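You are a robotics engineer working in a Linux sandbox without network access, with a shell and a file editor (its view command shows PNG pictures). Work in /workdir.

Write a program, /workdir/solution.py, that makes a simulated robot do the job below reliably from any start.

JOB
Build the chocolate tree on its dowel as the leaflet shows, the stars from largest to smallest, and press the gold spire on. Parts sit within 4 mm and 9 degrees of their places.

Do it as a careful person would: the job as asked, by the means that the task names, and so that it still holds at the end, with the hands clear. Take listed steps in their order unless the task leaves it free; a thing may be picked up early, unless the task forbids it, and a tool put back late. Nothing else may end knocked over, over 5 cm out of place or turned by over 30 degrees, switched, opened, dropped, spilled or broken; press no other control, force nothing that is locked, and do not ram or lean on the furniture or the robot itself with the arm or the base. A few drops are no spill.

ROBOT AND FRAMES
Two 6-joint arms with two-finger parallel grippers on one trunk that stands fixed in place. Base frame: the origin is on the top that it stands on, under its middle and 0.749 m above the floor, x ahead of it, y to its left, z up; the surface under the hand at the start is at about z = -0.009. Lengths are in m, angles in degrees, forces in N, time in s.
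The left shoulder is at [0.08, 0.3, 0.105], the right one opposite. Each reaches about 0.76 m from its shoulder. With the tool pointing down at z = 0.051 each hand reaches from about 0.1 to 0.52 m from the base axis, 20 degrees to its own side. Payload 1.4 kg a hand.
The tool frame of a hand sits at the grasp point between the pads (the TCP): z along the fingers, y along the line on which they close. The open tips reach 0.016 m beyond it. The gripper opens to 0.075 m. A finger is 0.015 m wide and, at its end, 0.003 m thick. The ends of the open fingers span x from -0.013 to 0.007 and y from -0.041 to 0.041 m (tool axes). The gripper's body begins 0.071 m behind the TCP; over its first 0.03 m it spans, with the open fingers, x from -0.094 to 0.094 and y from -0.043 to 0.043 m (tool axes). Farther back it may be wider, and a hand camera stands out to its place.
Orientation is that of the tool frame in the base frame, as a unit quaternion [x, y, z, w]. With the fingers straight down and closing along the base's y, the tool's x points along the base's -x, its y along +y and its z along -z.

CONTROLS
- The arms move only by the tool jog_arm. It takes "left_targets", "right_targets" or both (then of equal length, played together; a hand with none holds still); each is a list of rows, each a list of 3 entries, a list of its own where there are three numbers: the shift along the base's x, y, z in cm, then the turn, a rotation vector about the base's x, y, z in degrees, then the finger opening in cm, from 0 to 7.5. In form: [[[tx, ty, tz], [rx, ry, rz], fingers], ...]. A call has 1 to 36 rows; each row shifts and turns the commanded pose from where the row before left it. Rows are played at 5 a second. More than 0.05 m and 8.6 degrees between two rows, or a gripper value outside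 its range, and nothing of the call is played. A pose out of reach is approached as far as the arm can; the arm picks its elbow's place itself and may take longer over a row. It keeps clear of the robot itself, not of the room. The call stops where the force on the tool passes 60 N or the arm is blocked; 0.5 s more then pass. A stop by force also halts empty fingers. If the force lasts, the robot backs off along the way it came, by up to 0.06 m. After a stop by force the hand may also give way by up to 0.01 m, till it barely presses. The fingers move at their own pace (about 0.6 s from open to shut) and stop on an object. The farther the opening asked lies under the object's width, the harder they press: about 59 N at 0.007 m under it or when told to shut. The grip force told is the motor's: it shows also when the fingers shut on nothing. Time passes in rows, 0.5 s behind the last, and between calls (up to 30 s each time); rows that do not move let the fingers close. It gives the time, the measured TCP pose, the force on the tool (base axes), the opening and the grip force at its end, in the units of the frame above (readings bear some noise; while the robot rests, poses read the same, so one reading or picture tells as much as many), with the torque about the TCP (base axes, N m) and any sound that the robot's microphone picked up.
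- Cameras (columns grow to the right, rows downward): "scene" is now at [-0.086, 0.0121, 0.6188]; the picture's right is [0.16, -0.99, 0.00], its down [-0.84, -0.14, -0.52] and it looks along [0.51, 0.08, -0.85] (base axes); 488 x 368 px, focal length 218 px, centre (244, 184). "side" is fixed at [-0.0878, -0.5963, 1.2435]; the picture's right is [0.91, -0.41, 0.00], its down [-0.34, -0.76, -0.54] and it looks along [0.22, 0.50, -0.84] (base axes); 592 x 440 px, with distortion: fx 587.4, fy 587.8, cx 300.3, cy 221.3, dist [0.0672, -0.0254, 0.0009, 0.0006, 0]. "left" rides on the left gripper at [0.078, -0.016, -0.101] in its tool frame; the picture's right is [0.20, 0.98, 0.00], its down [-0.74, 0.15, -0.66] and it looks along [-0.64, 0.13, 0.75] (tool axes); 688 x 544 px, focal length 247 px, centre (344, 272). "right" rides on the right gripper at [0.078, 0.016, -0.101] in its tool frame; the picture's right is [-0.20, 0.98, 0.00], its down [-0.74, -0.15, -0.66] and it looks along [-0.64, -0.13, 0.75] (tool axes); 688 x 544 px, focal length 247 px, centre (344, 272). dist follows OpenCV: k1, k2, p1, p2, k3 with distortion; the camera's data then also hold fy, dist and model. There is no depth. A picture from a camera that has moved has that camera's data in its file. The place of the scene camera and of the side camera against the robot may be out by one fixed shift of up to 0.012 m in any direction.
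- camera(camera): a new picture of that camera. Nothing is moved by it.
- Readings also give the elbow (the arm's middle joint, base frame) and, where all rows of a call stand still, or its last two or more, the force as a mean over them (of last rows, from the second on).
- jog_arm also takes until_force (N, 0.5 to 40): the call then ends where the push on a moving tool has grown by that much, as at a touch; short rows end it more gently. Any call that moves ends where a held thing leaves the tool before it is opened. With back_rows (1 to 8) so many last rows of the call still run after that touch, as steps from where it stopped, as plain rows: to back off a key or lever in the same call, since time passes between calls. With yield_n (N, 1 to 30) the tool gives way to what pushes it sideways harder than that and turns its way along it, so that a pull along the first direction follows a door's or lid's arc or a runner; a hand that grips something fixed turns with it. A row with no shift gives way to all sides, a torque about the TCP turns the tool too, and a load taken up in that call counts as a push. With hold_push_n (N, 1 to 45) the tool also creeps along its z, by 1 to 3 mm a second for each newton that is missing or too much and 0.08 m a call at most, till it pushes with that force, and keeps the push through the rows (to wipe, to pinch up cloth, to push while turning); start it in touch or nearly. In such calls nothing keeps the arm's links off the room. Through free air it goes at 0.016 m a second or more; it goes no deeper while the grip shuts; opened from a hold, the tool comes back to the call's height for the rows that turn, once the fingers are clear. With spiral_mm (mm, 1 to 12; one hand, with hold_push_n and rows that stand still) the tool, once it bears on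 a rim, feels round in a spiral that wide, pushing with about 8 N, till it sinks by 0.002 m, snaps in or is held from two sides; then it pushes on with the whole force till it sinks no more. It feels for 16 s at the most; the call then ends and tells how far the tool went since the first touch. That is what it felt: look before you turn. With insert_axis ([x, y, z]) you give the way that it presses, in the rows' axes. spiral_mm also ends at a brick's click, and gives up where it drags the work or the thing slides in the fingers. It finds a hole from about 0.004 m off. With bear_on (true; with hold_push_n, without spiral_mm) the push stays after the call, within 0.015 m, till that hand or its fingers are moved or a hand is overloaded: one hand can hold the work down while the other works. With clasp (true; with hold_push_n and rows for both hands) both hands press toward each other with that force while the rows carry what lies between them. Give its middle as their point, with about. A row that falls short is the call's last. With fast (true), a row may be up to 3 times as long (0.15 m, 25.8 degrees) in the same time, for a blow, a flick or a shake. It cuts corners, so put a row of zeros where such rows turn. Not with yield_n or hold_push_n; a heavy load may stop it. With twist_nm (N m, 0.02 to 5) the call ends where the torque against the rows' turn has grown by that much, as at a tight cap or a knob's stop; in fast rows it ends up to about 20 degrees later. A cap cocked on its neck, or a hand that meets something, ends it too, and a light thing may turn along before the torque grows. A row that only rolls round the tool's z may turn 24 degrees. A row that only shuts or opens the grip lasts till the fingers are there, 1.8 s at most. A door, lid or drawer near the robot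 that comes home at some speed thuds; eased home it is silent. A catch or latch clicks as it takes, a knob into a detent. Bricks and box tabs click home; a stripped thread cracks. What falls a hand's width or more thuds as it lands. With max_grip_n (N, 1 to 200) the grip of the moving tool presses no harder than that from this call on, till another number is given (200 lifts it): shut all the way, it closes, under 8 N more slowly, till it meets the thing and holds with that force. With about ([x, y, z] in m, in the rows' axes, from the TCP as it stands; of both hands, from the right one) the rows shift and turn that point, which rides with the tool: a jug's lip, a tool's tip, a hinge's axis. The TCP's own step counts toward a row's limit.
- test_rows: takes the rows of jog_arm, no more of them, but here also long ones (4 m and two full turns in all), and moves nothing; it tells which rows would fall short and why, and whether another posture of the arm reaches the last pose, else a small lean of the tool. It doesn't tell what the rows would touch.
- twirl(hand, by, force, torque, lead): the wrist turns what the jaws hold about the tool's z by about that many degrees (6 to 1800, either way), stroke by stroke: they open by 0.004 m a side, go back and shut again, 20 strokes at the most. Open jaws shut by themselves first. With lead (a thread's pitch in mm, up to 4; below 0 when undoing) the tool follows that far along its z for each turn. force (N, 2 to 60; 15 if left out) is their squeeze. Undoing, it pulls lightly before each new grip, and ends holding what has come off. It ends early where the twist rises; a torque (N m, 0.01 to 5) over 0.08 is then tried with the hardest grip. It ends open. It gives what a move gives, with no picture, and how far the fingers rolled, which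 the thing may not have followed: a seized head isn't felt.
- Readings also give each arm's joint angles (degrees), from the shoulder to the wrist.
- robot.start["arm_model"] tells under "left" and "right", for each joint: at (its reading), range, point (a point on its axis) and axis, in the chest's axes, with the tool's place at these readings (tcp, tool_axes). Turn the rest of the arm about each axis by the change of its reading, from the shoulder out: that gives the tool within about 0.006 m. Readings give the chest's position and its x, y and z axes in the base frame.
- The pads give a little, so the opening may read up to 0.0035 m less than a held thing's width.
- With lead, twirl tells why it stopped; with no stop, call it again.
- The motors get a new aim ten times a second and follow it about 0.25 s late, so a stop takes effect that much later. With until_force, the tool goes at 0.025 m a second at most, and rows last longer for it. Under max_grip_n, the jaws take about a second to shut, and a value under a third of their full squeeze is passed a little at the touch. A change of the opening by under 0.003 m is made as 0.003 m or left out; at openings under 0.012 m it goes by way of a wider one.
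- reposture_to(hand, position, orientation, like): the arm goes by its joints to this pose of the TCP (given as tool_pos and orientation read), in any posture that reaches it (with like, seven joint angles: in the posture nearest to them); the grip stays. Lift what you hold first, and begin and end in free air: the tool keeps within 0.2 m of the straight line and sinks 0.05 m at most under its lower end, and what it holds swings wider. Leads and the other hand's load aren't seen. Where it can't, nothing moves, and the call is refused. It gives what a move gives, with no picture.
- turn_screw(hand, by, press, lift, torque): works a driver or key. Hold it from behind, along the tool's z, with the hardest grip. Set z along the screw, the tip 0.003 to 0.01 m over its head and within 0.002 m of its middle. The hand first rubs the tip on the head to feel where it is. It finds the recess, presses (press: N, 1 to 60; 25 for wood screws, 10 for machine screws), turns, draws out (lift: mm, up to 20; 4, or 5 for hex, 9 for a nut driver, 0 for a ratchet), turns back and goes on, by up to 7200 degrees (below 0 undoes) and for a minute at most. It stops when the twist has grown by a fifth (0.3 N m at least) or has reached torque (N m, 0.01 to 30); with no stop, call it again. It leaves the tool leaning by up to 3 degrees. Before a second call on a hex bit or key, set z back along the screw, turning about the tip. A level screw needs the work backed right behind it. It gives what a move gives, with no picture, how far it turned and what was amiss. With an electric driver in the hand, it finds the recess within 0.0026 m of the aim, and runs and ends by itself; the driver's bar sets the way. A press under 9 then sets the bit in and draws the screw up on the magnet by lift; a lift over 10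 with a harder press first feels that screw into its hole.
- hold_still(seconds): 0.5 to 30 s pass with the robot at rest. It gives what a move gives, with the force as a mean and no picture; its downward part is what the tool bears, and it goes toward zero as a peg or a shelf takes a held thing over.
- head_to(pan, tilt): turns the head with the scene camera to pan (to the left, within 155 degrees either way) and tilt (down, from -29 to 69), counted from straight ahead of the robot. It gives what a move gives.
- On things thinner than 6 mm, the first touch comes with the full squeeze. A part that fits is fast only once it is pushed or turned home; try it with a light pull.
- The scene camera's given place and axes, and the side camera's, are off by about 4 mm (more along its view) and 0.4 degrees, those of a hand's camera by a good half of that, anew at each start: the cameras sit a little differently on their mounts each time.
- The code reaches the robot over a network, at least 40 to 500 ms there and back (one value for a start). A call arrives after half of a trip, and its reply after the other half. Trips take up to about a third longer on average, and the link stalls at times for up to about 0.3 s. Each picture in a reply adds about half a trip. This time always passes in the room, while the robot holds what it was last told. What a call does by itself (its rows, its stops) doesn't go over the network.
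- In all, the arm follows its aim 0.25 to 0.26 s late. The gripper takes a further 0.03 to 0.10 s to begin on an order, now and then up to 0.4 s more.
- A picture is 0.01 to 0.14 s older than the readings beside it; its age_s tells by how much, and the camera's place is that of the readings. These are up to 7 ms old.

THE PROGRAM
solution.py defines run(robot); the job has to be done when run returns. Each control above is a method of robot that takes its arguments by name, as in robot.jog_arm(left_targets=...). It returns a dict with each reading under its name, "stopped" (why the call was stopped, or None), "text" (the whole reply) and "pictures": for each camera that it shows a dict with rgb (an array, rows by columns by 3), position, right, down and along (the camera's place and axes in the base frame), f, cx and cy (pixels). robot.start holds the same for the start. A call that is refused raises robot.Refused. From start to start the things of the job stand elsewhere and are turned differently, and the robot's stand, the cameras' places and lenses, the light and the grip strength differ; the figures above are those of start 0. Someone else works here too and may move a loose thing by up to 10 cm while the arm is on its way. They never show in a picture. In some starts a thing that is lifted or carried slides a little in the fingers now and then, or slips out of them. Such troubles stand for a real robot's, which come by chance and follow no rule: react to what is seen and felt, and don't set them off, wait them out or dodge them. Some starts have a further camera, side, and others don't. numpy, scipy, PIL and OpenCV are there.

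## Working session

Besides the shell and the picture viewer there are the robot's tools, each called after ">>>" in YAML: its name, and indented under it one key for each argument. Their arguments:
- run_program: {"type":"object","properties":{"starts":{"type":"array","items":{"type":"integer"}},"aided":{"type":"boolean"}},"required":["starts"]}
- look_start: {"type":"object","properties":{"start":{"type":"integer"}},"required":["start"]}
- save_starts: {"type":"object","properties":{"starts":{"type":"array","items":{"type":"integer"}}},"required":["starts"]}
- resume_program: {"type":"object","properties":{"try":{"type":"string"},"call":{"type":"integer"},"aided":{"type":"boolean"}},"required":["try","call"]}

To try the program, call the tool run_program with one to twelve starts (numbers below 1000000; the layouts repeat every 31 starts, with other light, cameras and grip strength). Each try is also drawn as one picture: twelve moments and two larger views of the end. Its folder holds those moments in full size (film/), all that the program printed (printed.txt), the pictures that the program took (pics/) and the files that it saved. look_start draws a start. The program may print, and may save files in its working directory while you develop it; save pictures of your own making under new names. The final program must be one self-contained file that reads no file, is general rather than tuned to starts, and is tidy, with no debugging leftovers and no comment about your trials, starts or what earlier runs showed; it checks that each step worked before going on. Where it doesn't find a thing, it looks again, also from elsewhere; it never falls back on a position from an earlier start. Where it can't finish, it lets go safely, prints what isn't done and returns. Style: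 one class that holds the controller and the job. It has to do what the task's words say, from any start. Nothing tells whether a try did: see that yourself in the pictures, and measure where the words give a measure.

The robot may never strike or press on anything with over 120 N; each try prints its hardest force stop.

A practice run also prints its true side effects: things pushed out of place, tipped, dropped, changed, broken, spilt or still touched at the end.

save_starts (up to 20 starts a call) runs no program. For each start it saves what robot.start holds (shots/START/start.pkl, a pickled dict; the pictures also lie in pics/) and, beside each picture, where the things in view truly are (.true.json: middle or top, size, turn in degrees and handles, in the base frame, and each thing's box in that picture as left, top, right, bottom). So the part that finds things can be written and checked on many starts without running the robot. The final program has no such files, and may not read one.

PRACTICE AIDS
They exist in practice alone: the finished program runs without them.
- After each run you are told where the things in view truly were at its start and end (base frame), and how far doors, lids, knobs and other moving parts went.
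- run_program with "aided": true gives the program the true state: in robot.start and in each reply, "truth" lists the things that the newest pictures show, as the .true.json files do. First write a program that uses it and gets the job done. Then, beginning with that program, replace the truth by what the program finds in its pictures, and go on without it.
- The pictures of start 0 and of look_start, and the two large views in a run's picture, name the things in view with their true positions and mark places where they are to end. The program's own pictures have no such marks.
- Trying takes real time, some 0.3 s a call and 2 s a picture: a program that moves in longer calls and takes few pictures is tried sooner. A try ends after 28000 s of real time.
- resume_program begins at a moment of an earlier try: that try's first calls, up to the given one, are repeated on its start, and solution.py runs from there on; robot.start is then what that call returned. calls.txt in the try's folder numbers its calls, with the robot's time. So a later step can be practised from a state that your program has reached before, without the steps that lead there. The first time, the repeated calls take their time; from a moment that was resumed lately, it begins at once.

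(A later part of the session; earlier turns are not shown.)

```bash
cd /workdir; cat src/b_mind.py
```

```text
class ChocolateTree:
    """The controller and the job."""

    CELL = 2 * MM
    GRID = vec(*np.meshgrid(np.arange(-0.06, 0.78, CELL), np.arange(-0.75, 0.75, CELL), indexing="ij"), 0)

    def __init__(self, robot):
        self.robot = robot
        self.rng = np.random.default_rng(1)
        self.state, self.cov = np.zeros(0), np.zeros((0, 0))
        self.table = self.unknowns([7 * MM], -4 * MM)
        self.head_shift = self.unknowns([5 * MM] * 3)
        self.head_mount = self.unknowns([3 * MM, 3 * MM, 5 * MM] + [0.4 * DEG] * 3)
        self.head_drift = self.unknowns([0.5 * MM] * 3 + [0.06 * DEG] * 3)
        self.arms = {name: self.new_arm(name, side) for name, side in (("left", 1), ("right", -1))}
        self.foot, self.leaflet = self.new_thing("foot"), self.new_thing("leaflet")
        self.parts = [self.new_thing(name) for name in ORDER]
        self.things = [self.foot, self.leaflet] + self.parts
        self.stack = []
        self.stand = [box((-58, 58), (-58, 58), (-20, 50)),
                      convex([vec(x + dx, y, z) for x, z in ((0, 0), (-0.14, 0.45))
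                              for dx in (-0.025, 0.025) for y in (-0.025, 0.025)])]
        self.stand += [box((18, 102), (y - 103, y + 103), (-20, 16)) for y in (-300, 300)]
        self.spots = self.GRID[::10, ::10].reshape(-1, 3)
        reach = np.min([norm((self.spots - arm_base(side))[:, :2]) for side in (1, -1)], 0)
        self.prospect = np.clip((0.72 - reach) / 0.15, 0, 1) * np.clip((0.7 - abs(self.spots[:, 1])) / 0.15, 0, 1)
        self.prospect *= self.spots[:, 0] > 0
        self.interest = self.prospect.copy()
        self.territory = [vec(x, y, 0) for x in (0.0, 0.45) for y in (-0.4, 0.4)]
        self.note(robot.start)

    # ------------------------------------------------------------ the filter

    def unknowns(self, sigmas, means=0.0):
        """Adds values to the filter; gives their slots."""
        slots = slice(len(self.state), len(self.state) + len(sigmas))
        self.state = np.r_[self.state, np.zeros(len(sigmas)) + means]
        self.cov = np.pad(self.cov, (0, len(sigmas)))
        self.cov[slots, slots] = np.diag(np.square(sigmas))
        return Record(at=slots, sigmas=np.array(sigmas))

    def new_arm(self, name, side):
        start = self.robot.start
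        read = frame(start[name + "_tool_pos"], Rotation.from_quat(start[name + "_orientation"]).as_matrix())
        q = arm_joints(side, read)
        return Record(
            name=name, side=side, q=q, aim=q, slack=np.zeros(6), opening=MAX_GAP, views=[], load=None,
            camera=inverse(read) @ picture_pose(start["pictures"][name]),
            base=self.unknowns([6 * MM, 5 * MM, 4 * MM, 0.3 * DEG, 0.4 * DEG, 0], [8 * MM, 0, 0, 0, -0.8 * DEG, 0]),
            zero=self.unknowns(np.array([1, 0.8, 1.2, 2, 2.5, 3]) * DEG, np.array([0, 0, 0, 1, 0, 0]) * DEG),
            sag=self.unknowns(np.array([0, 0.04, 0.08, 0.2, 0.3, 0.05]) * DEG,
                              np.array([0, 0.04, 0.03, 0.3, -0.4, 0]) * DEG),
            play=self.unknowns(np.full(6, 0.025 * DEG), np.array([0.13, 0.02, 0, 0, 0.04, 0.05]) * DEG),
            drift=self.unknowns(np.array([0.06, 0.05, 0.06, 0.12, 0.12, 0.12]) * DEG),
            mount=self.unknowns([2.8 * MM] * 3 + [0.3 * DEG] * 3))

    def new_thing(self, name):
        """Its holder is None until it is found, then the table, an arm or the foot."""
        return Record(name=name, shape=SHAPES[name], error=self.unknowns(np.zeros(6)), holder=None,
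                      rest=np.eye(4), misses=0, sightings=0)

    def fade(self, values, kept):
        """Lets passing errors be drawn anew, but for a share that is kept."""
        self.state[values.at] *= kept
        self.cov[values.at] *= kept
        self.cov[:, values.at] *= kept
        self.cov[values.at, values.at] += np.diag(values.sigmas ** 2 * (1 - kept ** 2))

    def loosen(self, thing, sigmas):
        self.cov[thing.error.at, thing.error.at] += np.diag(np.square(sigmas))

    def assign(self, thing, holder, rest, sigmas):
        """Starts a thing afresh at a pose in its holder's frame."""
        thing.holder, thing.rest, thing.misses = holder, rest, 0
        self.fade(thing.error, 0)
        self.loosen(thing, sigmas)

    def linearise(self, pose_of):
        """A pose that depends on the state, and how its own step changes with the state."""
        poses = pose_of(self.state + np.vstack([0 * self.state, 1e-6 * np.eye(len(self.state))]))
        return poses[0], to_step(inverse(poses[0]) @ poses[1:]).T / 1e-6

    def absorb(self, slopes, info, pull, floor):
        """The Kalman update for a measured step, given in information form."""
        cross = self.cov @ slopes.T
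        gain = cross @ np.linalg.inv(np.eye(6) + info @ (slopes @ cross + floor))
        self.state += gain @ pull
        self.cov -= gain @ info @ cross.T
        self.cov = (self.cov + self.cov.T) / 2

    # ------------------------------------------------------------ where things truly are

    def mounting(self, arm, state):
        return frame(arm_base(arm.side)) @ to_pose(state[..., arm.base.at]) @ frame(-arm_base(arm.side))

    def joint_errors(self, arm, q, state):
        return (state[..., arm.zero.at] + state[..., arm.sag.at] * weight_torques(arm.side, q)
                - state[..., arm.play.at] * arm.slack + state[..., arm.drift.at])

    def tool(self, arm, state=None, q=None):
        """The true pose of a tool, now or at other joint readings."""
        state, q = self.state if state is None else state, arm.q if q is None else q
        return self.mounting(arm, state) @ arm_chain(arm.side, q + self.joint_errors(arm, q, state))[2]

    def solve(self, arm, tool):
        """The joint readings at which a tool truly has a pose."""
        q = arm_joints(arm.side, inverse(self.mounting(arm, self.state)) @ tool)
        return q - self.joint_errors(arm, q - self.state[arm.zero.at], self.state)

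    def level(self):
        return self.state[self.table.at][0]

    def held_pose(self, thing, state=None):
        """The pose of a thing in its holder's frame."""
        error = (self.state if state is None else state)[..., thing.error.at]
        return frame(thing.rest[:3, 3] + error[..., :3], turn(error[..., 3:]) @ thing.rest[:3, :3])

    def pose(self, thing, state=None):
        state = self.state if state is None else state
        if thing.holder is self.table:
            carrier = frame(state[..., self.table.at] * UP)
        elif thing.holder is self.foot:
            carrier = self.pose(self.foot, state)
        else:
            carrier = self.tool(thing.holder, state)
        return carrier @ self.held_pose(thing, state)

    def eye(self, view, state):
        if view.arm is None:
            error = state[..., self.head_mount.at] + state[..., self.head_drift.at]
            return frame(state[..., self.head_shift.at]) @ view.pose @ to_pose(error)
        return self.tool(view.arm, state) @ view.arm.camera @ to_pose(state[..., view.arm.mount.at])

    def known(self):
        return [thing for thing in self.things if thing.holder is not None]

    def link_balls(self, arm, q):
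        """Balls that fill an arm from its base to its wrist, and their radii."""
        points = arm_chain(arm.side, q + self.state[arm.zero.at])[0]
        stations = np.r_[0, np.linspace(1, 2, 7), np.linspace(2, 3, 7)[1:], 3.5, 4]
        blend = np.maximum(0, 1 - abs(stations[:, None] - np.arange(6)))
        radii = np.array([52, 48, 42, 42, 42, 42, 48, 52, 50, 42, 40, 40, 42, 45, 42, 40]) * MM
        return apply(self.mounting(arm, self.state), blend @ points), radii

    # ------------------------------------------------------------ seeing

    def note(self, reply):
        self.reply = reply
        for name, arm in self.arms.items():
            axes = Rotation.from_quat(reply[name + "_orientation"]).as_matrix()
            self.follow(arm, frame(reply[name + "_tool_pos"], axes))
            arm.gap = reply[name + "_finger_gap"]

    def follow(self, arm, read):
        q = arm_joints(arm.side, read)
        way = norm(q - arm.q)
        if way > 0.3 * DEG:
            self.fade(arm.drift, 0.9 * np.exp(-way / (30 * DEG)))
        arm.slack = np.clip(arm.slack + (q - arm.q) / (0.2 * DEG), -1, 1)
        arm.q = q

    def view_of(self, picture, arm):
        pose = picture_pose(picture)
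        if arm:
            self.follow(arm, pose @ inverse(arm.camera))
        else:
            self.fade(self.head_drift, 0)
        raw = picture["rgb"].astype(np.float32)
        image = cv2.GaussianBlur(raw, (0, 0), 0.7)
        view = Record(arm=arm, pose=pose, image=image, focal=picture["f"], size=np.array(raw.shape[1::-1]),
                      centre=np.array([picture["cx"], picture["cy"]]) - 0.5, fits={},
                      fine_field=edge_field(image, 5), field=edge_field(cv2.GaussianBlur(raw, (0, 0), 1.2), 7))
        if arm:
            uv = np.stack(np.meshgrid(*[np.arange(2, n, 4) for n in view.size]), -1)
            rays = vec(*np.moveaxis((uv - view.centre) / view.focal, -1, 0), 1).reshape(-1, 3)
            camera = arm.camera @ to_pose(self.state[arm.mount.at])
            hand = screened(self.hand(arm).pieces, apply(camera, rays), camera[:3, 3], 2 * MM)
            view.field *= cv2.resize(1 - hand.reshape(uv.shape[:2]).astype(np.float32), view.size)[..., None]
        view.wide_field = cv2.GaussianBlur(view.field, (0, 0), 1.5)
        return view

    @staticmethod
    def hand(arm):
        return gripper(round(arm.gap / MM * 5) / 5)

    def occlusion(self, view, state, but=None):
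        """A test for points in the camera's frame: does the robot or a known thing hide them?"""
        eye = self.eye(view, state)
        solids = [(t.shape.pieces, self.pose(t, state)) for t in self.known() if t is not but]
        solids += [(self.hand(arm).pieces, self.tool(arm, state)) for arm in self.arms.values()]
        solids = [(pieces, inverse(pose) @ eye) for pieces, pose in solids + [(self.stand, np.eye(4))]]
        centres, radii = map(np.concatenate, zip(*[self.link_balls(a, a.q) for a in self.arms.values()]))

        def hidden(points):
            hit = passes_within(apply(eye, points), eye[:3, 3], centres, radii).any(1)
            for pieces, local in solids:
                grow = min(2 * norm(local[:3, 3]) / view.focal, 5 * MM)
                hit |= screened(pieces, apply(local, points), local[:3, 3], grow)
            return hit

        return hidden

    def match(self, view, thing, slack=np.zeros(6)):
        """Fits a thing where the filter expects it, with more slack in its pose if so asked."""
        pose, slopes = self.linearise(lambda x: inverse(self.eye(view, x)) @ self.pose(thing, x))
        own = slopes[:, thing.error.at] * slack
        spread = slopes @ self.cov @ slopes.T + own @ own.T
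        hidden = self.occlusion(view, self.state, thing)
        outline = trace(view, thing.shape, pose, hidden)
        if len(outline.uv) < 8:
            return None
        step = sweep(view, outline, pose, spread, self.rng)
        guess = self.state + self.cov @ slopes.T @ np.linalg.solve(spread + 1e-10 * np.eye(6), step)
        fit = fit_outline(view, thing.shape, pose, spread, step, self.occlusion(view, guess, thing))
        if fit:
            fit.slopes, fit.slack = slopes, slack
            fit.doubt = np.sqrt(((outline.slopes @ spread) * outline.slopes).sum(1).mean()) * pose[2, 3] / view.focal
        return fit

    def accept(self, view, thing, fit):
        self.loosen(thing, fit.slack)
        bent = np.repeat([0.05 * MM + 0.06 * norm(fit.step[:3]), 0.03 * DEG + 0.06 * norm(fit.step[3:])], 3)
        self.absorb(fit.slopes, fit.info, fit.pull, np.diag(bent ** 2))
        thing.misses, thing.sightings = 0, thing.sightings + 1
        view.fits[id(thing)] = fit

    def track(self, view, thing):
        """Updates the filter with a thing in a picture; counts a miss if it should be seen and isn't."""
        fit = self.match(view, thing)
        if fit is None:
            return
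        needed = 0.5 + 2 / len(fit.outline.uv) + min(0.1, 15 * fit.doubt) + 0.1 * (1 - fit.outline.shown)
        if fit.doubt > 8 * MM and thing.shape.radius < 25 * MM:
            return
        if fit.quality > needed and fit.surprise < 25:
            return self.accept(view, thing, fit)
        if fit.doubt > 4 * MM or fit.outline.shown < 0.4 or len(fit.outline.uv) < 14:
            return
        if thing.holder is self.table:
            slack = looseness(5 * MM, 6 * DEG, 0, 0)
        elif thing.holder is self.foot:
            slack = looseness(0.3 * MM, 8 * DEG, MM, DEG)
        else:
            slack = np.array([2.5 * MM, 0.5 * MM, 2.5 * MM, 2 * DEG, 6 * DEG, 2 * DEG])
        loose = self.match(view, thing, slack)
        if loose and loose.quality > max(needed + 0.1, fit.quality + 0.1 * (fit.surprise < 25)):
            self.accept(view, thing, loose)
        elif fit.quality < 0.4 and fit.outline.shown > 0.6:
            thing.misses += 1

    def calibrate_mount(self, view):
        """Fits the open fingers, which tells how the hand camera sits."""
        arm = view.arm
        pose, slopes = self.linearise(lambda x: inverse(arm.camera @ to_pose(x[..., arm.mount.at])))
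        shape = solid(self.hand(arm).edges, [])
        spread = slopes @ self.cov @ slopes.T
        field = edge_field(cv2.GaussianBlur(view.image, (0, 0), 1.0), 7)
        bare = Record(**{**vars(view), "field": field, "wide_field": cv2.GaussianBlur(field, (0, 0), 1.5)})
        fit = fit_outline(view, shape, pose, spread, sweep(bare, trace(view, shape, pose), pose, spread, self.rng))
        if fit and fit.quality > 0.6:
            self.absorb(slopes, fit.info, fit.pull, np.diag([0.4 * MM] * 3 + [0.2 * DEG] * 3) ** 2)
        return fit

    def study(self, view):
        """Follows every known thing in a picture, those most easily told apart first."""
        eye = self.eye(view, self.state)

        def prominence(thing):
            way = middle(thing.name, self.pose(thing)) - eye[:3, 3]
            return min(thing.shape.radius, 0.05) / norm(way) * (0.3 + abs(way[2]) / norm(way))

        for thing in sorted(self.known(), key=prominence, reverse=True):
            if thing is not self.leaflet and prominence(thing) * view.focal > 3:
                self.track(view, thing)
        for thing in self.known():
            if thing.holder is self.table and thing.misses > min(thing.sightings - 1, 1):
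                self.forget(thing)

    def forget(self, thing):
        """Gives a thing up as lost, to be looked for around its last place first."""
        away = norm((self.spots - self.pose(thing)[:3, 3])[:, :2])
        self.interest = np.maximum(self.interest, self.prospect * 0.05 + np.exp(-(away / 0.13) ** 2))
        thing.holder, thing.sightings = None, 0

    def identify(self, view, place, radius, tint, hidden):
        """The best fitting kind of thing for a patch on the table: its quality, name and pose."""
        (light, red, yellow), gold = np.median(tint, 0), np.percentile(tint[:, 2], 80)
        dark = light < -0.15 and red + yellow > 0.02
        likely = {name: dark and 0.5 < radius / (notch * MM) < 1.6 for name, (_, notch) in STARS.items()}
        likely.update(foot=radius > 40 * MM and red > 0.04, trunk=dark and radius < 35 * MM,
                      ring=radius < 24 * MM and light > -0.3 and red + yellow < 0.45,
                      spire=radius < 26 * MM and gold > 0.4)
        camera = inverse(self.eye(view, self.state)) @ frame(self.level() * UP)
        trials = []
        for name in filter(likely.get, likely):
            yaws = np.arange(0, 60, 10) if name in STARS else np.arange(0, 360, 15) if name == "spire" else [0]
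            scatter = {"foot": 10, "spire": 6}.get(name, 3.5) * MM
            shifts = vec(*np.meshgrid(*[np.linspace(-3, 3, 9 if scatter < 5 * MM else 15) * scatter] * 2), 0)
            shifts = shifts.reshape(-1, 3)
            for yaw in yaws:
                pose = camera @ lying(name, place, yaw * DEG)
                outline = trace(view, SHAPES[name], pose, spacing=3.0)
                if len(outline.uv) > 5:
                    uv = pixels(view, apply(pose, outline.place) + (shifts @ camera[:3, :3].T)[:, None])
                    score = agreement(view.field, uv, outline.normals) @ outline.weight / outline.weight.sum()
                    trials.append((score.max(), name, lying(name, place + shifts[score.argmax()], yaw * DEG)))
        best = (0, None, None)
        for score, name, rest in sorted(trials, key=lambda trial: -trial[0])[:5]:
            if score < 0.3:
                break
            ways = np.kron(np.eye(2), rest[:3, :3].T) * looseness(3 * MM, 8 * DEG, MM, 0)
            fit = fit_outline(view, SHAPES[name], camera @ rest, ways @ ways.T, np.zeros(6), hidden)
            if fit and fit.outline.shown > 0.6:
                rest = rest @ to_pose(fit.step)
                merit = fit.quality - 0.3 * np.average(np.minimum(abs(fit.miss), 1), weights=fit.outline.weight)
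                if merit > best[0]:
                    best = (merit, name, lying(name, middle(name, rest) * [1, 1, 0], yaw_of(name, rest)))
        return best

    def discover(self, view):
        """Looks over the table in a picture for the things that aren't known."""
        eye = self.eye(view, self.state)
        cells = apply(inverse(eye), self.GRID + (self.level() + 8 * MM) * UP)
        uv, far = pixels(view, cells), norm(cells)
        steep = eye[2, 3] / far
        valid = in_picture(view, uv) & (steep > 0.42) & (cells[..., 2] > 0.03) & (far < 4.6 * MM * view.focal)
        hidden = self.occlusion(view, self.state)
        free = valid[::2, ::2].copy()
        free[free] = ~hidden(cells[::2, ::2][free])
        valid &= np.kron(free, np.ones((2, 2), bool))[:len(valid), :valid.shape[1]]
        if valid[::8, ::8].sum() < 20:
            return []
        plain = ndimage.minimum_filter(valid, 15) & (far < 1.8 * MM * view.focal) & (steep > 0.55)
        self.interest[plain[::10, ::10].ravel()] *= 0.25
        tint = tint_map(view, uv, valid)
        finds = []
        for (i, j), radius in blobs(tint, valid):
            patch = tint[max(i - 4, 0):i + 5, max(j - 4, 0):j + 5].reshape(-1, 3)
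            finds.append(self.identify(view, self.GRID[i, j], radius * self.CELL, patch, hidden)
                         + (self.GRID[i, j], radius, np.median(patch, 0)))
        for merit, name, rest, *_ in sorted(finds, key=lambda find: -find[0]):
            thing = next((t for t in self.things if t.name == name and t.holder is None), None)
            if merit > 0.5 and thing and self.vacant(name, rest):
                self.assign(thing, self.table, rest, looseness(6 * MM, 8 * DEG * (name in STARS or name == "spire")))
                fit = self.match(view, thing)
                if fit and fit.quality > 0.55:
                    self.accept(view, thing, fit)
                    self.territory.append(rest[:3, 3])
                else:
                    thing.holder = None
        return finds

    def vacant(self, name, rest):
        """Whether no known part or foot lies where a thing would."""
        return all(norm((middle(name, rest) - middle(t.name, self.pose(t)))[:2])
                   > 0.55 * (SHAPES[name].radius + t.shape.radius)
                   for t in self.known() if t.holder is self.table and t is not self.leaflet)

    def locate(self, view, thing):
        """Searches a whole picture for the foot or the leaflet; tells whether it was found."""
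        eye = self.eye(view, self.state)
        if thing is self.foot:
            places, turns = self.GRID[30:360:3, 100:-100:3].reshape(-1, 3), np.zeros(1)
        else:
            places, turns = self.GRID[200::5, ::5].reshape(-1, 3), np.arange(-50, 51, 4) * DEG
        yaws = (heading_of(places - eye[:3, 3]) - np.pi / 2)[:, None] + turns
        rests = frame(places[:, None], turn(yaws[..., None] * UP)).reshape(-1, 4, 4)
        camera = inverse(eye) @ frame(self.level() * UP)
        scores = rank_poses(view, thing.shape, camera @ rests, vec(0, -0.45, 0.6))
        fits = []
        for _ in range(6):
            rest = rests[scores.argmax()]
            scores[norm(rests[:, :3, 3] - rest[:3, 3]) < 20 * MM] = -1
            self.assign(thing, self.table, rest, looseness(6 * MM, 2 * DEG * (thing is self.leaflet), 0, 0))
            fit = self.match(view, thing)
            if fit and fit.outline.shown > 0.3:
                fits.append((fit.quality * (0.7 + 0.3 * fit.outline.shown), rest, fit))
        merit, rest, fit = max(fits, key=lambda f: f[0], default=(0, None, None))
        if merit < (0.62 if thing is self.foot else 0.55):
            thing.holder = None
            return False
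        thing.rest = rest
        self.accept(view, thing, fit)
        return True

    def sureness(self, view):
        """The uncertainty of a camera's direction."""
        slopes = self.linearise(lambda x: self.eye(view, x))[1][3:]
        return np.sqrt(np.trace(slopes @ self.cov @ slopes.T))
```

```bash
cd /workdir; cat src/c_job.py
```

```text
    def look(self, arm):
        """Takes and studies a picture of a hand camera."""
        view = self.view_of(self.robot.camera(camera=arm.name)["pictures"][arm.name], arm)
        if len(arm.views) < 3 and arm.gap > 60 * MM and arm.load is None:
            self.calibrate_mount(view)
        arm.views.append(arm.q)
        self.study(view)
        if len(self.known()) < len(self.things) and self.sureness(view) < 1.2 * DEG:
            self.discover(view)
        return view

    def overview(self, thing):
        """Finds the foot or the leaflet with the head camera, turning the head until it does."""
        for pan, tilt in ((0, 52), (25, 42), (-25, 50), (10, 62), (45, 50)):
            self.note(self.robot.head_to(pan=pan, tilt=tilt))
            if self.locate(self.view_of(self.robot.camera(camera="scene")["pictures"]["scene"], None), thing):
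                return True
        return False

    # ------------------------------------------------------------ keeping clear

    def other(self, arm):
        return next(a for a in self.arms.values() if a is not arm)

    def balls(self, arm, q, opening, load=None):
        """Balls round an arm's links, hand and load, for a batch of joint readings."""
        local = gripper(round(opening / MM)).balls
        if load is not None:
            rim = load.shape.edges[::len(load.shape.edges) // 50, :3]
            local = np.r_[local, np.c_[apply(self.held_pose(load), rim), np.full(len(rim), 2 * MM)]]
        links, radii = self.link_balls(arm, q)
        return np.concatenate([links, apply(self.tool(arm, q=q), local[:, :3])], -2), np.r_[radii, local[:, 3]]

    def clearance(self, arm, q, opening, load=None, but=(), table=True, far=0.06):
        """The room round an arm at each of a batch of joint readings, up to far."""
        centres, radii = self.balls(arm, q, opening, load)
        body, body_radii = centres[:, :5], radii[:5]
        centres, radii = centres[:, 6:], radii[6:]
        room = np.full(centres.shape[:2], far)
        if table:
            room = np.minimum(room, centres[..., 2] - radii - self.level())
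        fence = ConvexHull(np.array(self.territory)[:, :2]).equations
        room = np.minimum(room, 0.15 - (centres[..., :2] @ fence[:, :2].T + fence[:, 2]).max(-1) - radii)
        solids = [(t.shape.pieces, self.pose(t), 12 * MM * (t is self.leaflet)) for t in self.known()
                  if t is not load and not any(t is b for b in but)]
        for pieces, pose, doubt in solids + [(self.stand, np.eye(4), 6 * MM)]:
            local = apply(inverse(pose), centres)
            for piece in pieces:
                near = norm(local - piece.centre) < piece.radius + radii + far
                depth = (local[near] @ piece.planes[:, :3].T + piece.planes[:, 3]).max(-1)
                room[near] = np.minimum(room[near], depth - doubt - np.broadcast_to(radii, near.shape)[near])
        own = norm(centres[:, 10:, None] - body[:, None]) - radii[10:, None] - body_radii
        mate = self.other(arm)
        others, other_radii = self.balls(mate, mate.q, mate.opening)
        bulky = other_radii > 8 * MM
        across = np.sqrt(np.maximum((centres ** 2).sum(-1)[..., None] - 2 * centres @ others[bulky].T
                                    + (others[bulky] ** 2).sum(-1), 0)) - radii[:, None] - other_radii[bulky]
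        return np.min([room.min(1), own.min((1, 2)) - 5 * MM, across.min((1, 2)) - 20 * MM], 0)

    def route(self, arm, goal):
        """Joint readings to pass through on a clear way to a goal; a load is carried low."""
        ends = np.array([arm.q, goal])
        tools = self.tool(arm, q=ends)[self.rng.integers(2, size=160)]
        inward = (arm_base(arm.side) - tools[:, :3, 3]) * [1, 1, 0]
        shifts = self.rng.uniform([0, -0.05, 0], [0.6, 0.05, 0.24], (160, 3))
        heights = np.minimum(tools[:, 2, 3] + shifts[:, 2] * self.rng.choice([-0.7, 0.3, 1], 160), 0.36)
        places = tools[:, :3, 3] * [1, 1, 0] + inward * shifts[:, :1] + np.cross(UP, inward) * 6 * shifts[:, 1:2]
        tipping = turn(np.outer(self.rng.choice([0, 0, -25 * DEG, 25 * DEG], 160), [0, 1, 0]))
        vias = self.solve(arm, frame(places + np.outer(heights, UP), tools[:, :3, :3] @ tipping))
        vias = np.r_[vias, np.c_[vias[::-1, :1], vias[:, 1:]][::2]]
        nodes = np.r_[ends, vias[joint_room(vias) > 4 * DEG]]
        margin = 22 * MM if len(arm.views) > 3 else 40 * MM
        room = self.clearance(arm, nodes, arm.opening, arm.load)
        keep = np.r_[0, 1, 2 + np.flatnonzero(room[2:] > margin + 5 * MM)[:70]]
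        nodes, room = nodes[keep], np.minimum(room[keep] - 3 * MM, margin)
        points = self.tool(arm, q=nodes)[:, :3, 3]
        cost = norm(points - points[:, None]) + 0.1 * norm(nodes - nodes[:, None]) + 0.08
        tested = set()
        for _ in range(250):
            lengths, before = dijkstra(cost, directed=False, indices=0, return_predecessors=True)
            if lengths[1] > 100:
                break
            path = [1]
            while path[0]:
                path.insert(0, before[path[0]])
            for a, b in zip(path, path[1:]):
                if (a, b) not in tested:
                    tested.add((a, b))
                    way = np.linspace(nodes[a], nodes[b], int(norm(nodes[b] - nodes[a]) / (2.5 * DEG)) + 3)
                    if self.clearance(arm, way, arm.opening, arm.load, far=margin).min() < min(room[a], room[b]):
                        cost[a, b] = cost[b, a] = 1000
                        break
            else:
                return nodes[path[1:]]
        raise RuntimeError(f"no clear way for the {arm.name} arm")

    # ------------------------------------------------------------ moving

    def rows(self, arm, aims):
        poses = arm_chain(arm.side, np.vstack([arm.aim, aims]))[2]
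        shifts = np.diff(poses[:, :3, 3], axis=0) * 100
        turns = turn_vector(poses[1:, :3, :3] @ np.swapaxes(poses[:-1, :3, :3], 1, 2)) / DEG
        return [[s.tolist(), t.tolist(), min(arm.opening * 100, 7.5)] for s, t in zip(shifts, turns)]

    def drive(self, arm, aims, **options):
        """Plays joint aims as rows; raises if the arm is stopped or loses its load."""
        for chunk in np.array_split(aims, (len(aims) - 1) // 36 + 1):
            reply = self.robot.jog_arm(**{arm.name + "_targets": self.rows(arm, chunk)}, **options)
            self.note(reply)
            trouble = reply["stopped"] or ("out of reach" in reply["text"] and "a pose was out of reach")
            arm.aim = arm.q if trouble else chunk[-1]
            if arm.load is not None and arm.opening == 0 and arm.gap < arm.held_gap - 8 * MM:
                name = arm.load.name
                self.forget(arm.load)
                arm.load = None
                raise RuntimeError(f"the {name} slipped out of the fingers")
            if trouble:
                raise RuntimeError(f"the {arm.name} arm was stopped: {trouble}")

    def paced(self, arm, start, goal, stride):
        """Joint aims from a start to a goal, eased in and out, the tool going a stride a row at most."""
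        poses = arm_chain(arm.side, np.linspace(start, goal, 21))[2]
        steps = to_step(inverse(poses[:-1]) @ poses[1:])
        count = int(32 * max(norm(steps[:, :3]).max() / stride, norm(steps[:, 3:]).max() / (8 * DEG))) + 1
        return start + np.outer(eased(count), goal - start)

    def travel(self, arm, tool):
        """Takes a tool to a pose by a clear way."""
        goal = self.solve(arm, tool)
        if joint_room(goal) < DEG:
            raise RuntimeError(f"a pose is out of the {arm.name} arm's reach")
        stops = np.vstack([arm.aim, self.route(arm, goal)])
        stride = 45 * MM if arm.load is None else 30 * MM
        legs = [self.paced(arm, a, b, stride) for a, b in zip(stops, stops[1:])]
        aims = np.vstack([np.vstack([leg, leg[-1]]) for leg in legs])
        trial = self.rows(arm, aims[::-(len(aims) // 36 + 1)][::-1])
        if "fall short" in self.robot.test_rows(**{arm.name + "_targets": trial})["text"]:
            raise RuntimeError(f"the {arm.name} arm can't follow its way")
        self.drive(arm, aims)

    def glide(self, arm, tool, stride=15 * MM):
        """Takes a tool straight to a pose nearby, keeping the lead that its aim has."""
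        start = self.tool(arm)
        step = to_step(inverse(start) @ tool)
        count = int(1.6 * max(norm(step[:3]) / stride, norm(step[3:]) / (5 * DEG))) + 1
        way = self.solve(arm, start @ to_pose(np.outer(eased(count), step) * [0, 0, 0, 1, 1, 1]
                                              + np.outer(eased(count), step) * [1, 1, 1, 0, 0, 0]))
        if joint_room(way).min() < min(0, joint_room(arm.q)):
            raise RuntimeError(f"a pose is out of the {arm.name} arm's reach")
        aims = way + np.clip(arm.aim - arm.q, -1.5 * DEG, 1.5 * DEG)
        self.drive(arm, np.vstack([aims, aims[-1]]))

    def settle(self, arm, tool, tolerance=0.6 * MM, point=np.zeros(3), tries=5):
        """Corrects the aim by the readings until a point of the tool rests where it should."""
        target = apply(tool, point[None])[0]
        for _ in range(tries):
            now = self.tool(arm)
            askew = norm(to_step(inverse(now) @ tool)[3:]) > 0.7 * DEG
            if norm(apply(now, point[None])[0] - target) < tolerance and not askew:
                return
            axes = (tool if askew else now)[:3, :3]
            change = self.solve(arm, frame(target - axes @ point, axes)) - arm.q
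            self.drive(arm, [arm.aim + 0.75 * np.clip(change, -2 * DEG, 2 * DEG)])

    def fingers(self, arm, opening, **options):
        arm.opening = min(opening, MAX_GAP)
        self.drive(arm, [arm.aim] * 2, **options)

    def park(self, arm):
        """Folds an arm back over its own side, away from the tree."""
        headings = arm.side * np.array([15, 35, 55, -5]) * DEG
        tools = frame(arm_base(arm.side) * [1, 1, 0] + 0.2 * bearing(headings) + 0.3 * UP,
                      attitude(headings, np.full(4, 30 * DEG)))
        if self.foot.holder is not None:
            away = norm((tools[:, :3, 3] - self.pose(self.foot)[:3, 3])[:, :2])
            tools = tools[np.argsort(-np.minimum(away, 0.25), kind="stable")]
        if norm(self.tool(arm)[:3, 3] - tools[0, :3, 3]) > 30 * MM:
            self.travel(arm, tools[0])

    # ------------------------------------------------------------ looking round

    def viewpoints(self, arm, targets, distances, tilts=(-10, 50), count=900):
        """Random clear tool poses whose camera has one of the targets in the open part of its picture."""
        rng = self.rng
        targets = targets[rng.integers(len(targets), size=count)]
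        headings = heading_of(targets - arm_base(arm.side)) + rng.normal(size=count) * 40 * DEG
        axes = attitude(headings, rng.uniform(*tilts, count) * DEG) @ arm.camera[:3, :3]
        rays = vec(rng.uniform(-0.6, 0.6, count), rng.uniform(-0.75, -0.25, count), 1)
        rays *= (rng.uniform(*distances, count) / norm(rays))[:, None]
        tools = frame(targets - (axes @ rays[..., None])[..., 0], axes) @ inverse(arm.camera)
        q = self.solve(arm, tools)
        fine = np.flatnonzero((joint_room(q) > 8 * DEG) & (tools[:, 2, 3] > 0.11))[:250]
        fine = fine[self.clearance(arm, q[fine], arm.opening, arm.load) > 50 * MM] if len(fine) else fine
        return tools[fine], q[fine]

    @staticmethod
    def in_sight(arm, tools, points, farthest):
        """For each tool pose and point, whether the hand camera would see it past the gripper."""
        seen = apply(inverse(tools @ arm.camera), points)
        u, v = np.moveaxis(seen[..., :2] / np.maximum(seen[..., 2:], MM), -1, 0)
        return (abs(u) < 1.25) & (abs(v) < 1) & ((v < -0.2) | (abs(u) > 0.8)) & (norm(seen) < farthest)

    def visit(self, arm, tools, scores):
        """Goes to the best of some poses that can be reached; tells whether there was one."""
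        for k in np.argsort(-scores)[:4]:
            try:
                self.travel(arm, tools[k])
                return True
            except RuntimeError:
                if norm(arm.aim - arm.q) == 0:
                    self.park(arm)
        return False

    def survey_options(self, arm):
        """Views for an arm, rated by the unsearched table and the landmarks they show, and by novelty."""
        chances = self.interest / self.interest.sum()
        marks = np.array([middle(t.name, self.pose(t)) for t in self.known() if t is not self.leaflet])
        new = len(arm.views) < 2 and self.foot.holder is not None
        targets = self.pose(self.foot)[None, :3, 3] + 0.05 * UP if new else np.r_[
            self.spots[self.rng.choice(len(chances), 30, p=chances)], marks]
        tools, q = self.viewpoints(arm, targets, (0.2, 0.38), (-10, 40))
        eyes = (tools @ arm.camera)[:, None, :3, 3]
        shown = self.in_sight(arm, tools, self.spots, 0.44) & (eyes[..., 2] > 0.58 * norm(eyes - self.spots))
        novelty = np.min([norm((q - past) * [0.5, 0.7, 0.7, 1, 1, 0.7]) for past in arm.views + [arm.q]], 0)
        scores = np.sqrt(self.in_sight(arm, tools, marks, 0.4).sum(1)) * (0.3 + np.minimum(novelty, 1))
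        if len(self.known()) < len(self.things):
            scores = 0.3 * scores + 6 * (shown @ chances) * (scores > 0 if len(arm.views) < 5 else 1)
        return Record(arm=arm, tools=tools, scores=scores, shown=shown)

    def survey(self, options):
        if not self.visit(options.arm, options.tools, options.scores):
            return
        self.interest[options.shown[options.scores.argmax()]] *= 0.4
        self.look(options.arm)

    def search(self, wanted, most=14):
        """Looks over the table from ever new places until wanted() gives what it is after."""
        for _ in range(most):
            if wanted():
                break
            options = max(map(self.survey_options, self.arms.values()), key=lambda o: o.scores.max(initial=-1))
            self.park(self.other(options.arm))
            self.survey(options)
        return wanted()

    def inspect(self, arm, thing, tries=3):
        """Looks at a thing from new places; gives its fit once it is seen."""
        for _ in range(tries):
            if thing.holder is None:
                return None
            target = middle(thing.name, self.pose(thing))[None]
            tools, q = self.viewpoints(arm, target, (0.16, 0.3), (0, 60))
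            down = (tools @ arm.camera)[:, :3, 3] - target
            scores = np.minimum(norm(q - arm.q), 0.6) - 2 * norm(down) - 2 * abs(down[:, 2] / norm(down) - 0.6)
            if self.visit(arm, tools, scores) and id(thing) in (view := self.look(arm)).fits:
                return view.fits[id(thing)]
        return None

    def watch(self, arm):
        """Sets the free arm's camera on the dowel's tip from the side; gives that arm if it could."""
        mate, tip = self.other(arm), self.dowel(DOWEL_TOP)
        tools, q = self.viewpoints(mate, tip[None], (0.2, 0.42), (30, 75))
< truncated lines 264-283 >
...ray([yaw_of(t.name, self.pose(t)) for t in self.stack if t.name in STARS])
        if name not in STARS or not len(yaws):
            return None
        yaws = yaws + 30 * DEG * np.arange(len(yaws), 0, -1)
        return yaws[-1] + wrap(yaws - yaws[-1], 60 * DEG).mean() / 2

    def burden(self, arm, tools, opening, but, offsets, least=2 * MM):
        """How awkward a batch of tool poses is, shifted by each offset; infinite where one can't be had."""
        q = np.array([self.solve(arm, moved(tools, offset)) for offset in offsets])
        spare = joint_room(q).min(0)
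        cost = np.where(spare > 3 * DEG, np.maximum(0, 1 - spare / (18 * DEG)) ** 2 * 3, np.inf)
        cost += 0.3 * (q[0, :, 4] - np.pi / 2) ** 2 + 0.1 * q[0, :, 5] ** 2
        fine = np.isfinite(cost)
        if fine.any():
            room = self.clearance(arm, q[[0, -1]][:, fine].reshape(-1, 6), opening, None, but, False, 15 * MM)
            room = room.reshape(2, -1).min(0)
            cost[fine] += np.where(room > least, 3 * (1 - room / (15 * MM)) ** 2, np.inf)
        return cost

    def grips(self, part, pose):
        """Every way to take a part that lies at a pose, with its cost."""
        tilts = np.arange(-20, 51, 5) * DEG
        headings, tilts = (a.ravel() for a in np.meshgrid(grip_headings(part.name, pose), tilts))
        tools = grip_pose(part.name, pose, self.level(), headings, tilts)
        ways = []
        for arm in self.arms.values():
            costs = self.burden(arm, tools, min(grip_width(part.name) + 12 * MM, MAX_GAP), [part],
                                [0 * UP, self.HOVER * UP])
            ways += [Record(arm=arm, heading=headings[k], tilt=tilts[k], held=inverse(tools[k]) @ pose,
                            cost=costs[k]) for k in np.flatnonzero(np.isfinite(costs))]
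        return ways

    def threading(self, arm, part, held):
        """The best heading at which an arm can thread a part that it holds so, and its cost."""
        tilt = np.arctan2(-held[0, 2], -held[2, 2])
        lowest = max(self.seat(), DOWEL_TOP - headroom(held))
        fall = lowest - self.seat()
        if tilt < -5 * DEG or fall > (3 * MM if part.name in STARS else 75 * MM):
            return 0, np.inf
        tools = upright_pose(held, self.dowel(lowest), np.arange(-180, 180, 10) * DEG, self.due_yaw(part.name))
        rise = DOWEL_TOP + self.APPROACH - lowest
        costs = self.burden(arm, tools, grip_width(part.name), [part, self.foot] + self.stack,
                            [0 * UP, rise * UP / 2, rise * UP], 8 * MM)
        best = costs.argmin()
        comfort = (tilt - (85 if part.name == "spire" else 35) * DEG) / (25 * DEG)
        return heading_of(np.cross(tools[best, :3, 1], UP)), costs[best] + (fall / 0.04) ** 2 + comfort ** 2

    def direct(self, part, pose, known):
        """The cheapest way to take a part from a pose and thread it; known keeps threadings once worked out."""
        best = Record(cost=np.inf)
        for way in self.grips(part, pose):
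            key = way.arm.name, round(np.arctan2(-way.held[0, 2], -way.held[2, 2]) / DEG)
            if key not in known:
                known[key] = self.threading(way.arm, part, way.held)[1]
            way.cost += known[key]
            best = min(best, way, key=lambda w: w.cost)
        return best

    def free_spots(self, part):
        """Places between the things where a part can lie in the open, the roomiest in the middle first."""
        spots = self.spots[(abs(self.spots[:, 1]) < 0.42) & (abs(self.spots[:, 0] - 0.33) < 0.19)]
        spots = spots + self.level() * UP
        room = np.full(len(spots), 0.06 + part.shape.radius)
        for thing in self.known():
            if thing is not part and thing.holder is self.table:
                local = apply(inverse(self.pose(thing)), spots + 8 * MM * UP)
                for piece in thing.shape.pieces:
                    room = np.minimum(room, (local @ piece.planes[:, :3].T + piece.planes[:, 3]).max(1))
        room -= max(part.shape.radius, part.shape.height / 2)
        order = np.argsort(0.12 * norm(spots - [0.33, 0, 0]) - room + self.rng.uniform(0, 0.03, len(spots)))
        return spots[order[room[order] > 15 * MM]]

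    def put_down_pose(self, part, held, spot, heading):
        """The tool pose that lays a held part on a spot, and the pose of the part then."""
        if part.name != "spire":
            tool = upright_pose(held, spot, heading)
            return tool, tool @ held
        level = inverse(held) if held[0, 2] < 0 else None
        backward = np.cross(held[:3, 2], [0, 1, 0])[2] > 0
        del level
        up = np.cross(held[:3, 2], [0, 1, 0]) * (-1 if backward else 1)
        axes = attitude(heading, np.arctan2(-up[0], -up[2]))
        axes = turn(np.cross(axes @ held[:3, 2], UP) * 2 * DEG) @ axes
        tool = frame(spot + 13 * MM * UP - axes @ middle("spire", held), axes)
        return tool, tool @ held

    def plan(self, part):
        """How to get a part onto the dowel: a grip, with a spot to put it down first where that helps."""
        known = {}
        best = self.direct(part, self.pose(part), known)
        best.spot = None
        if best.cost < self.DETOUR + 1.5:
            return best
        grips = sorted(self.grips(part, self.pose(part)), key=lambda w: w.cost + (w.tilt - 25 * DEG) ** 2)
        spots, headings = self.free_spots(part), np.arange(-180, 180, 20) * DEG
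        for count, spot in enumerate(spots[:60] if grips else []):
            if count > 10 and best.cost < np.inf:
                break
            way = grips[min(int(self.rng.exponential(count / 3)), len(grips) - 1)]
            tools, poses = self.put_down_pose(part, way.held, spot, headings)
            costs = self.burden(way.arm, tools, min(grip_width(part.name) + 12 * MM, MAX_GAP), [part],
                                [0 * UP, self.HOVER * UP], 6 * MM)
            order = np.argsort(costs)[:1 if part.name in ("ring", "trunk") else 18:3]
            for k in order[np.isfinite(costs[order])]:
                cost = self.DETOUR + way.cost + costs[k] / 2 + self.direct(part, poses[k], known).cost
                if cost < best.cost:
                    best = Record(**{**vars(way), "cost": cost, "spot": spot, "bearing": headings[k]})
        if best.cost == np.inf:
            raise RuntimeError(f"no way was found to bring the {part.name} to the dowel")
        return best

    # ------------------------------------------------------------ the steps of the job

    def confirm(self, arm, thing):
        """Looks at a thing from where the arm is; raises if it isn't there."""
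        if id(thing) not in self.look(arm).fits:
            if thing.holder is self.table:
                thing.misses += 1
                self.inspect(arm, thing, 2)
            raise RuntimeError(f"the {thing.name} isn't where it was")

    def pick(self, part, way, floor=0.0):
        arm, name = way.arm, part.name

        def goal(lift):
            return grip_pose(name, self.pose(part), self.level() + floor + lift, way.heading, way.tilt)

        arm.opening = min(grip_width(name) + 12 * MM, MAX_GAP)
        self.travel(arm, goal(self.HOVER))
        planned = goal(0)
        self.confirm(arm, part)
        room = self.clearance(arm, self.solve(arm, goal(0))[None], arm.opening, None, [part], False)[0]
        if norm(goal(0)[:3, 3] - planned[:3, 3]) > 15 * MM or room < MM:
            raise RuntimeError(f"things have moved round the {name}")
        above = (25 * MM if name == "spire" else part.shape.height) + 3 * MM
        self.glide(arm, goal(above))
        self.settle(arm, goal(above), MM)
        self.confirm(arm, part)
        self.settle(arm, goal(above))
        self.glide(arm, goal(MM), 8 * MM)
        self.settle(arm, goal(0), 0.8 * MM, tries=3)
        held = inverse(self.tool(arm)) @ self.pose(part)
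        self.fingers(arm, 0, max_grip_n=40 if name in STARS or name == "spire" else 25)
        if not -8 * MM < arm.gap - grip_width(name) < 3 * MM:
            self.fingers(arm, grip_width(name) + 12 * MM)
            self.glide(arm, goal(self.HOVER))
            raise RuntimeError(f"the grip on the {name} went wrong")
        held[1, 3] = 0
        arm.load, arm.held_gap = part, arm.gap
        self.assign(part, arm, held, [MM, 0.5 * MM, MM, DEG, 1.5 * DEG, DEG])

    def release(self, arm, holder, rest, sigmas):
        part, arm.load = arm.load, None
        self.fingers(arm, arm.gap + 12 * MM)
        self.assign(part, holder, rest, sigmas)

    def put_down(self, arm, spot, heading):
        part = arm.load

        def goal(lift):
            return self.put_down_pose(part, self.held_pose(part), spot * [1, 1, 0] + (self.level() + lift) * UP,
                                      heading)[0]

        self.travel(arm, goal(self.HOVER))
        self.loosen(part, self.CREEP)
        self.look(arm)
        if self.clearance(arm, self.solve(arm, goal(0))[None], arm.gap + 12 * MM, part, (), False)[0] < 2 * MM:
            raise RuntimeError(f"the spot for the {part.name} isn't free")
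        self.glide(arm, goal(5 * MM))
        self.settle(arm, goal(0.3 * MM), MM, tries=3)
        pose = self.pose(part)
        self.release(arm, self.table, lying(part.name, middle(part.name, pose) * [1, 1, 0], yaw_of(part.name, pose)),
                     looseness(2 * MM, 3 * DEG * (part.name not in ("ring", "trunk"))))
        self.glide(arm, moved(self.tool(arm), self.HOVER * UP))
        self.confirm(arm, part)

    def offset(self, part):
        """Where a held part's hole is, from the dowel's tip."""
        return self.pose(part)[:3, 3] - self.dowel(DOWEL_TOP)

    def thread(self, arm):
        """Sets the held part on the dowel, lowers it and lets it go."""
        part = arm.load
        heading, cost = self.threading(arm, part, self.held_pose(part))
        if cost == np.inf:
            raise RuntimeError(f"the {part.name} can't be threaded as it is held")
        yaw = self.due_yaw(part.name)

        def goal(height):
            return upright_pose(self.held_pose(part), self.dowel(height), heading, yaw)

        def go(height, tolerance=0.5 * MM, tries=5):
            self.glide(arm, goal(height), 10 * MM)
            self.settle(arm, goal(height), tolerance, self.held_pose(part)[:3, 3], tries)

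        self.travel(arm, goal(DOWEL_TOP + self.APPROACH))
        self.loosen(part, self.CREEP)
        self.confirm(arm, self.foot)
        mate = self.watch(arm)
        for _ in range(4):
            for _ in range(3):
                go(DOWEL_TOP + 4 * MM)
                for viewer in filter(None, (mate, arm)):
                    self.look(viewer)
                if norm(self.offset(part)[:2]) < 1.2 * MM:
                    break
            self.settle(arm, goal(DOWEL_TOP + 4 * MM), 0.5 * MM, self.held_pose(part)[:3, 3])
            self.glide(arm, goal(DOWEL_TOP - 7 * MM), 4 * MM)
            self.loosen(part, 2 * self.CREEP)
            self.loosen(self.foot, looseness(0.7 * MM, 0, 0, 0))
            self.look(arm)
            if self.offset(part)[2] < -3.5 * MM:
                break
        else:
            go(DOWEL_TOP + self.APPROACH, 3 * MM)
            raise RuntimeError(f"the {part.name} didn't go onto the dowel")
        lowest = max(self.seat() + 1.5 * MM, DOWEL_TOP - headroom(self.held_pose(part)))
        now = DOWEL_TOP + self.offset(part)[2]
        for height in np.linspace(now, lowest, int((now - lowest) / (30 * MM)) + 2)[1:]:
            go(height, 1.2 * MM, 2)
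            if DOWEL_TOP + self.offset(part)[2] > height + 5 * MM:
                break
        seated = inverse(self.pose(self.foot)) @ self.pose(part)
        self.release(arm, self.foot, frame(self.seat() * UP, turn(heading_of(seated[:3, 0]) * UP)),
                     looseness(0.3 * MM, 3 * DEG, 0.3 * MM, 0.3 * DEG))
        self.loosen(self.foot, looseness(1.5 * MM, DEG, 0, 0))
        self.withdraw(arm)

    def withdraw(self, arm):
        """Takes open fingers away from the tree."""
        tool = self.tool(arm)
        back = np.cross(UP, tool[:3, 1])
        self.glide(arm, moved(tool, 18 * MM * UP))
        for way, rise in ((0.06, 0.06), (0.06, 0.02), (0.04, 0.02), (0.02, 0.02)):
            goal = moved(tool, way * back + rise * UP)
            q = self.solve(arm, goal)
            if joint_room(q) > 2 * DEG and self.clearance(arm, q[None], arm.opening, None, [self.foot])[0] > 5 * MM:
                return self.glide(arm, goal)

    def next_part(self, name):
        """The part of a kind that lies nearest to the tree, if one is known."""
        loose = [t for t in self.parts if t.name == name and t.holder is self.table]
        return min(loose, key=lambda t: norm(self.pose(t)[:3, 3] - self.dowel(0)), default=None)

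    def add(self, name):
        """One try at putting a part on the tree; tells whether it sits there."""
        if self.foot.holder is None and not self.overview(self.foot):
            raise RuntimeError("the foot can't be found")
        part = self.search(lambda: self.next_part(name))
        if part is None:
            raise RuntimeError(f"the {name} can't be found")
        for arm in self.arms.values():
            self.park(arm)
        way = self.plan(part)
        arm = way.arm
        self.pick(part, way)
        self.glide(arm, moved(self.tool(arm), self.HOVER * UP))
        self.look(arm)
        if way.spot is not None:
            self.put_down(arm, way.spot, way.bearing)
            return False
        self.thread(arm)
        self.stack.append(part)
        if id(part) not in self.look(arm).fits and not self.inspect(arm, part):
            print(f"The {name} isn't seen on the tree.")
        return True

    def get_bearings(self):
        view = self.view_of(self.robot.start["pictures"]["scene"], None)
        for thing in (self.foot, self.leaflet):
            if not self.locate(view, thing) and not self.overview(thing):
                raise RuntimeError(f"the {thing.name} can't be found")
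        self.territory.append(self.dowel(0))
        for arm in self.arms.values():
            self.park(arm)
        for arm in self.arms.values():
            for _ in range(6):
                self.survey(self.survey_options(arm))
            self.park(arm)
        self.search(lambda: len(self.known()) == len(self.things), 8)

    HOVER, APPROACH, DETOUR = 50 * MM, 25 * MM, 3.0
    CREEP = np.array([0.4 * MM, 0.15 * MM, 0.4 * MM, 0.3 * DEG, 0.8 * DEG, 0.3 * DEG])

    def run(self):
        self.get_bearings()
        for name in ORDER:
            for _ in range(6):
                try:
                    if self.add(name):
                        break
                except RuntimeError as trouble:
                    print(f"Trying again: {trouble}.")
                    if any(arm.load for arm in self.arms.values()):
                        return
            else:
                return


def run(robot):
    ChocolateTree(robot).run()
```

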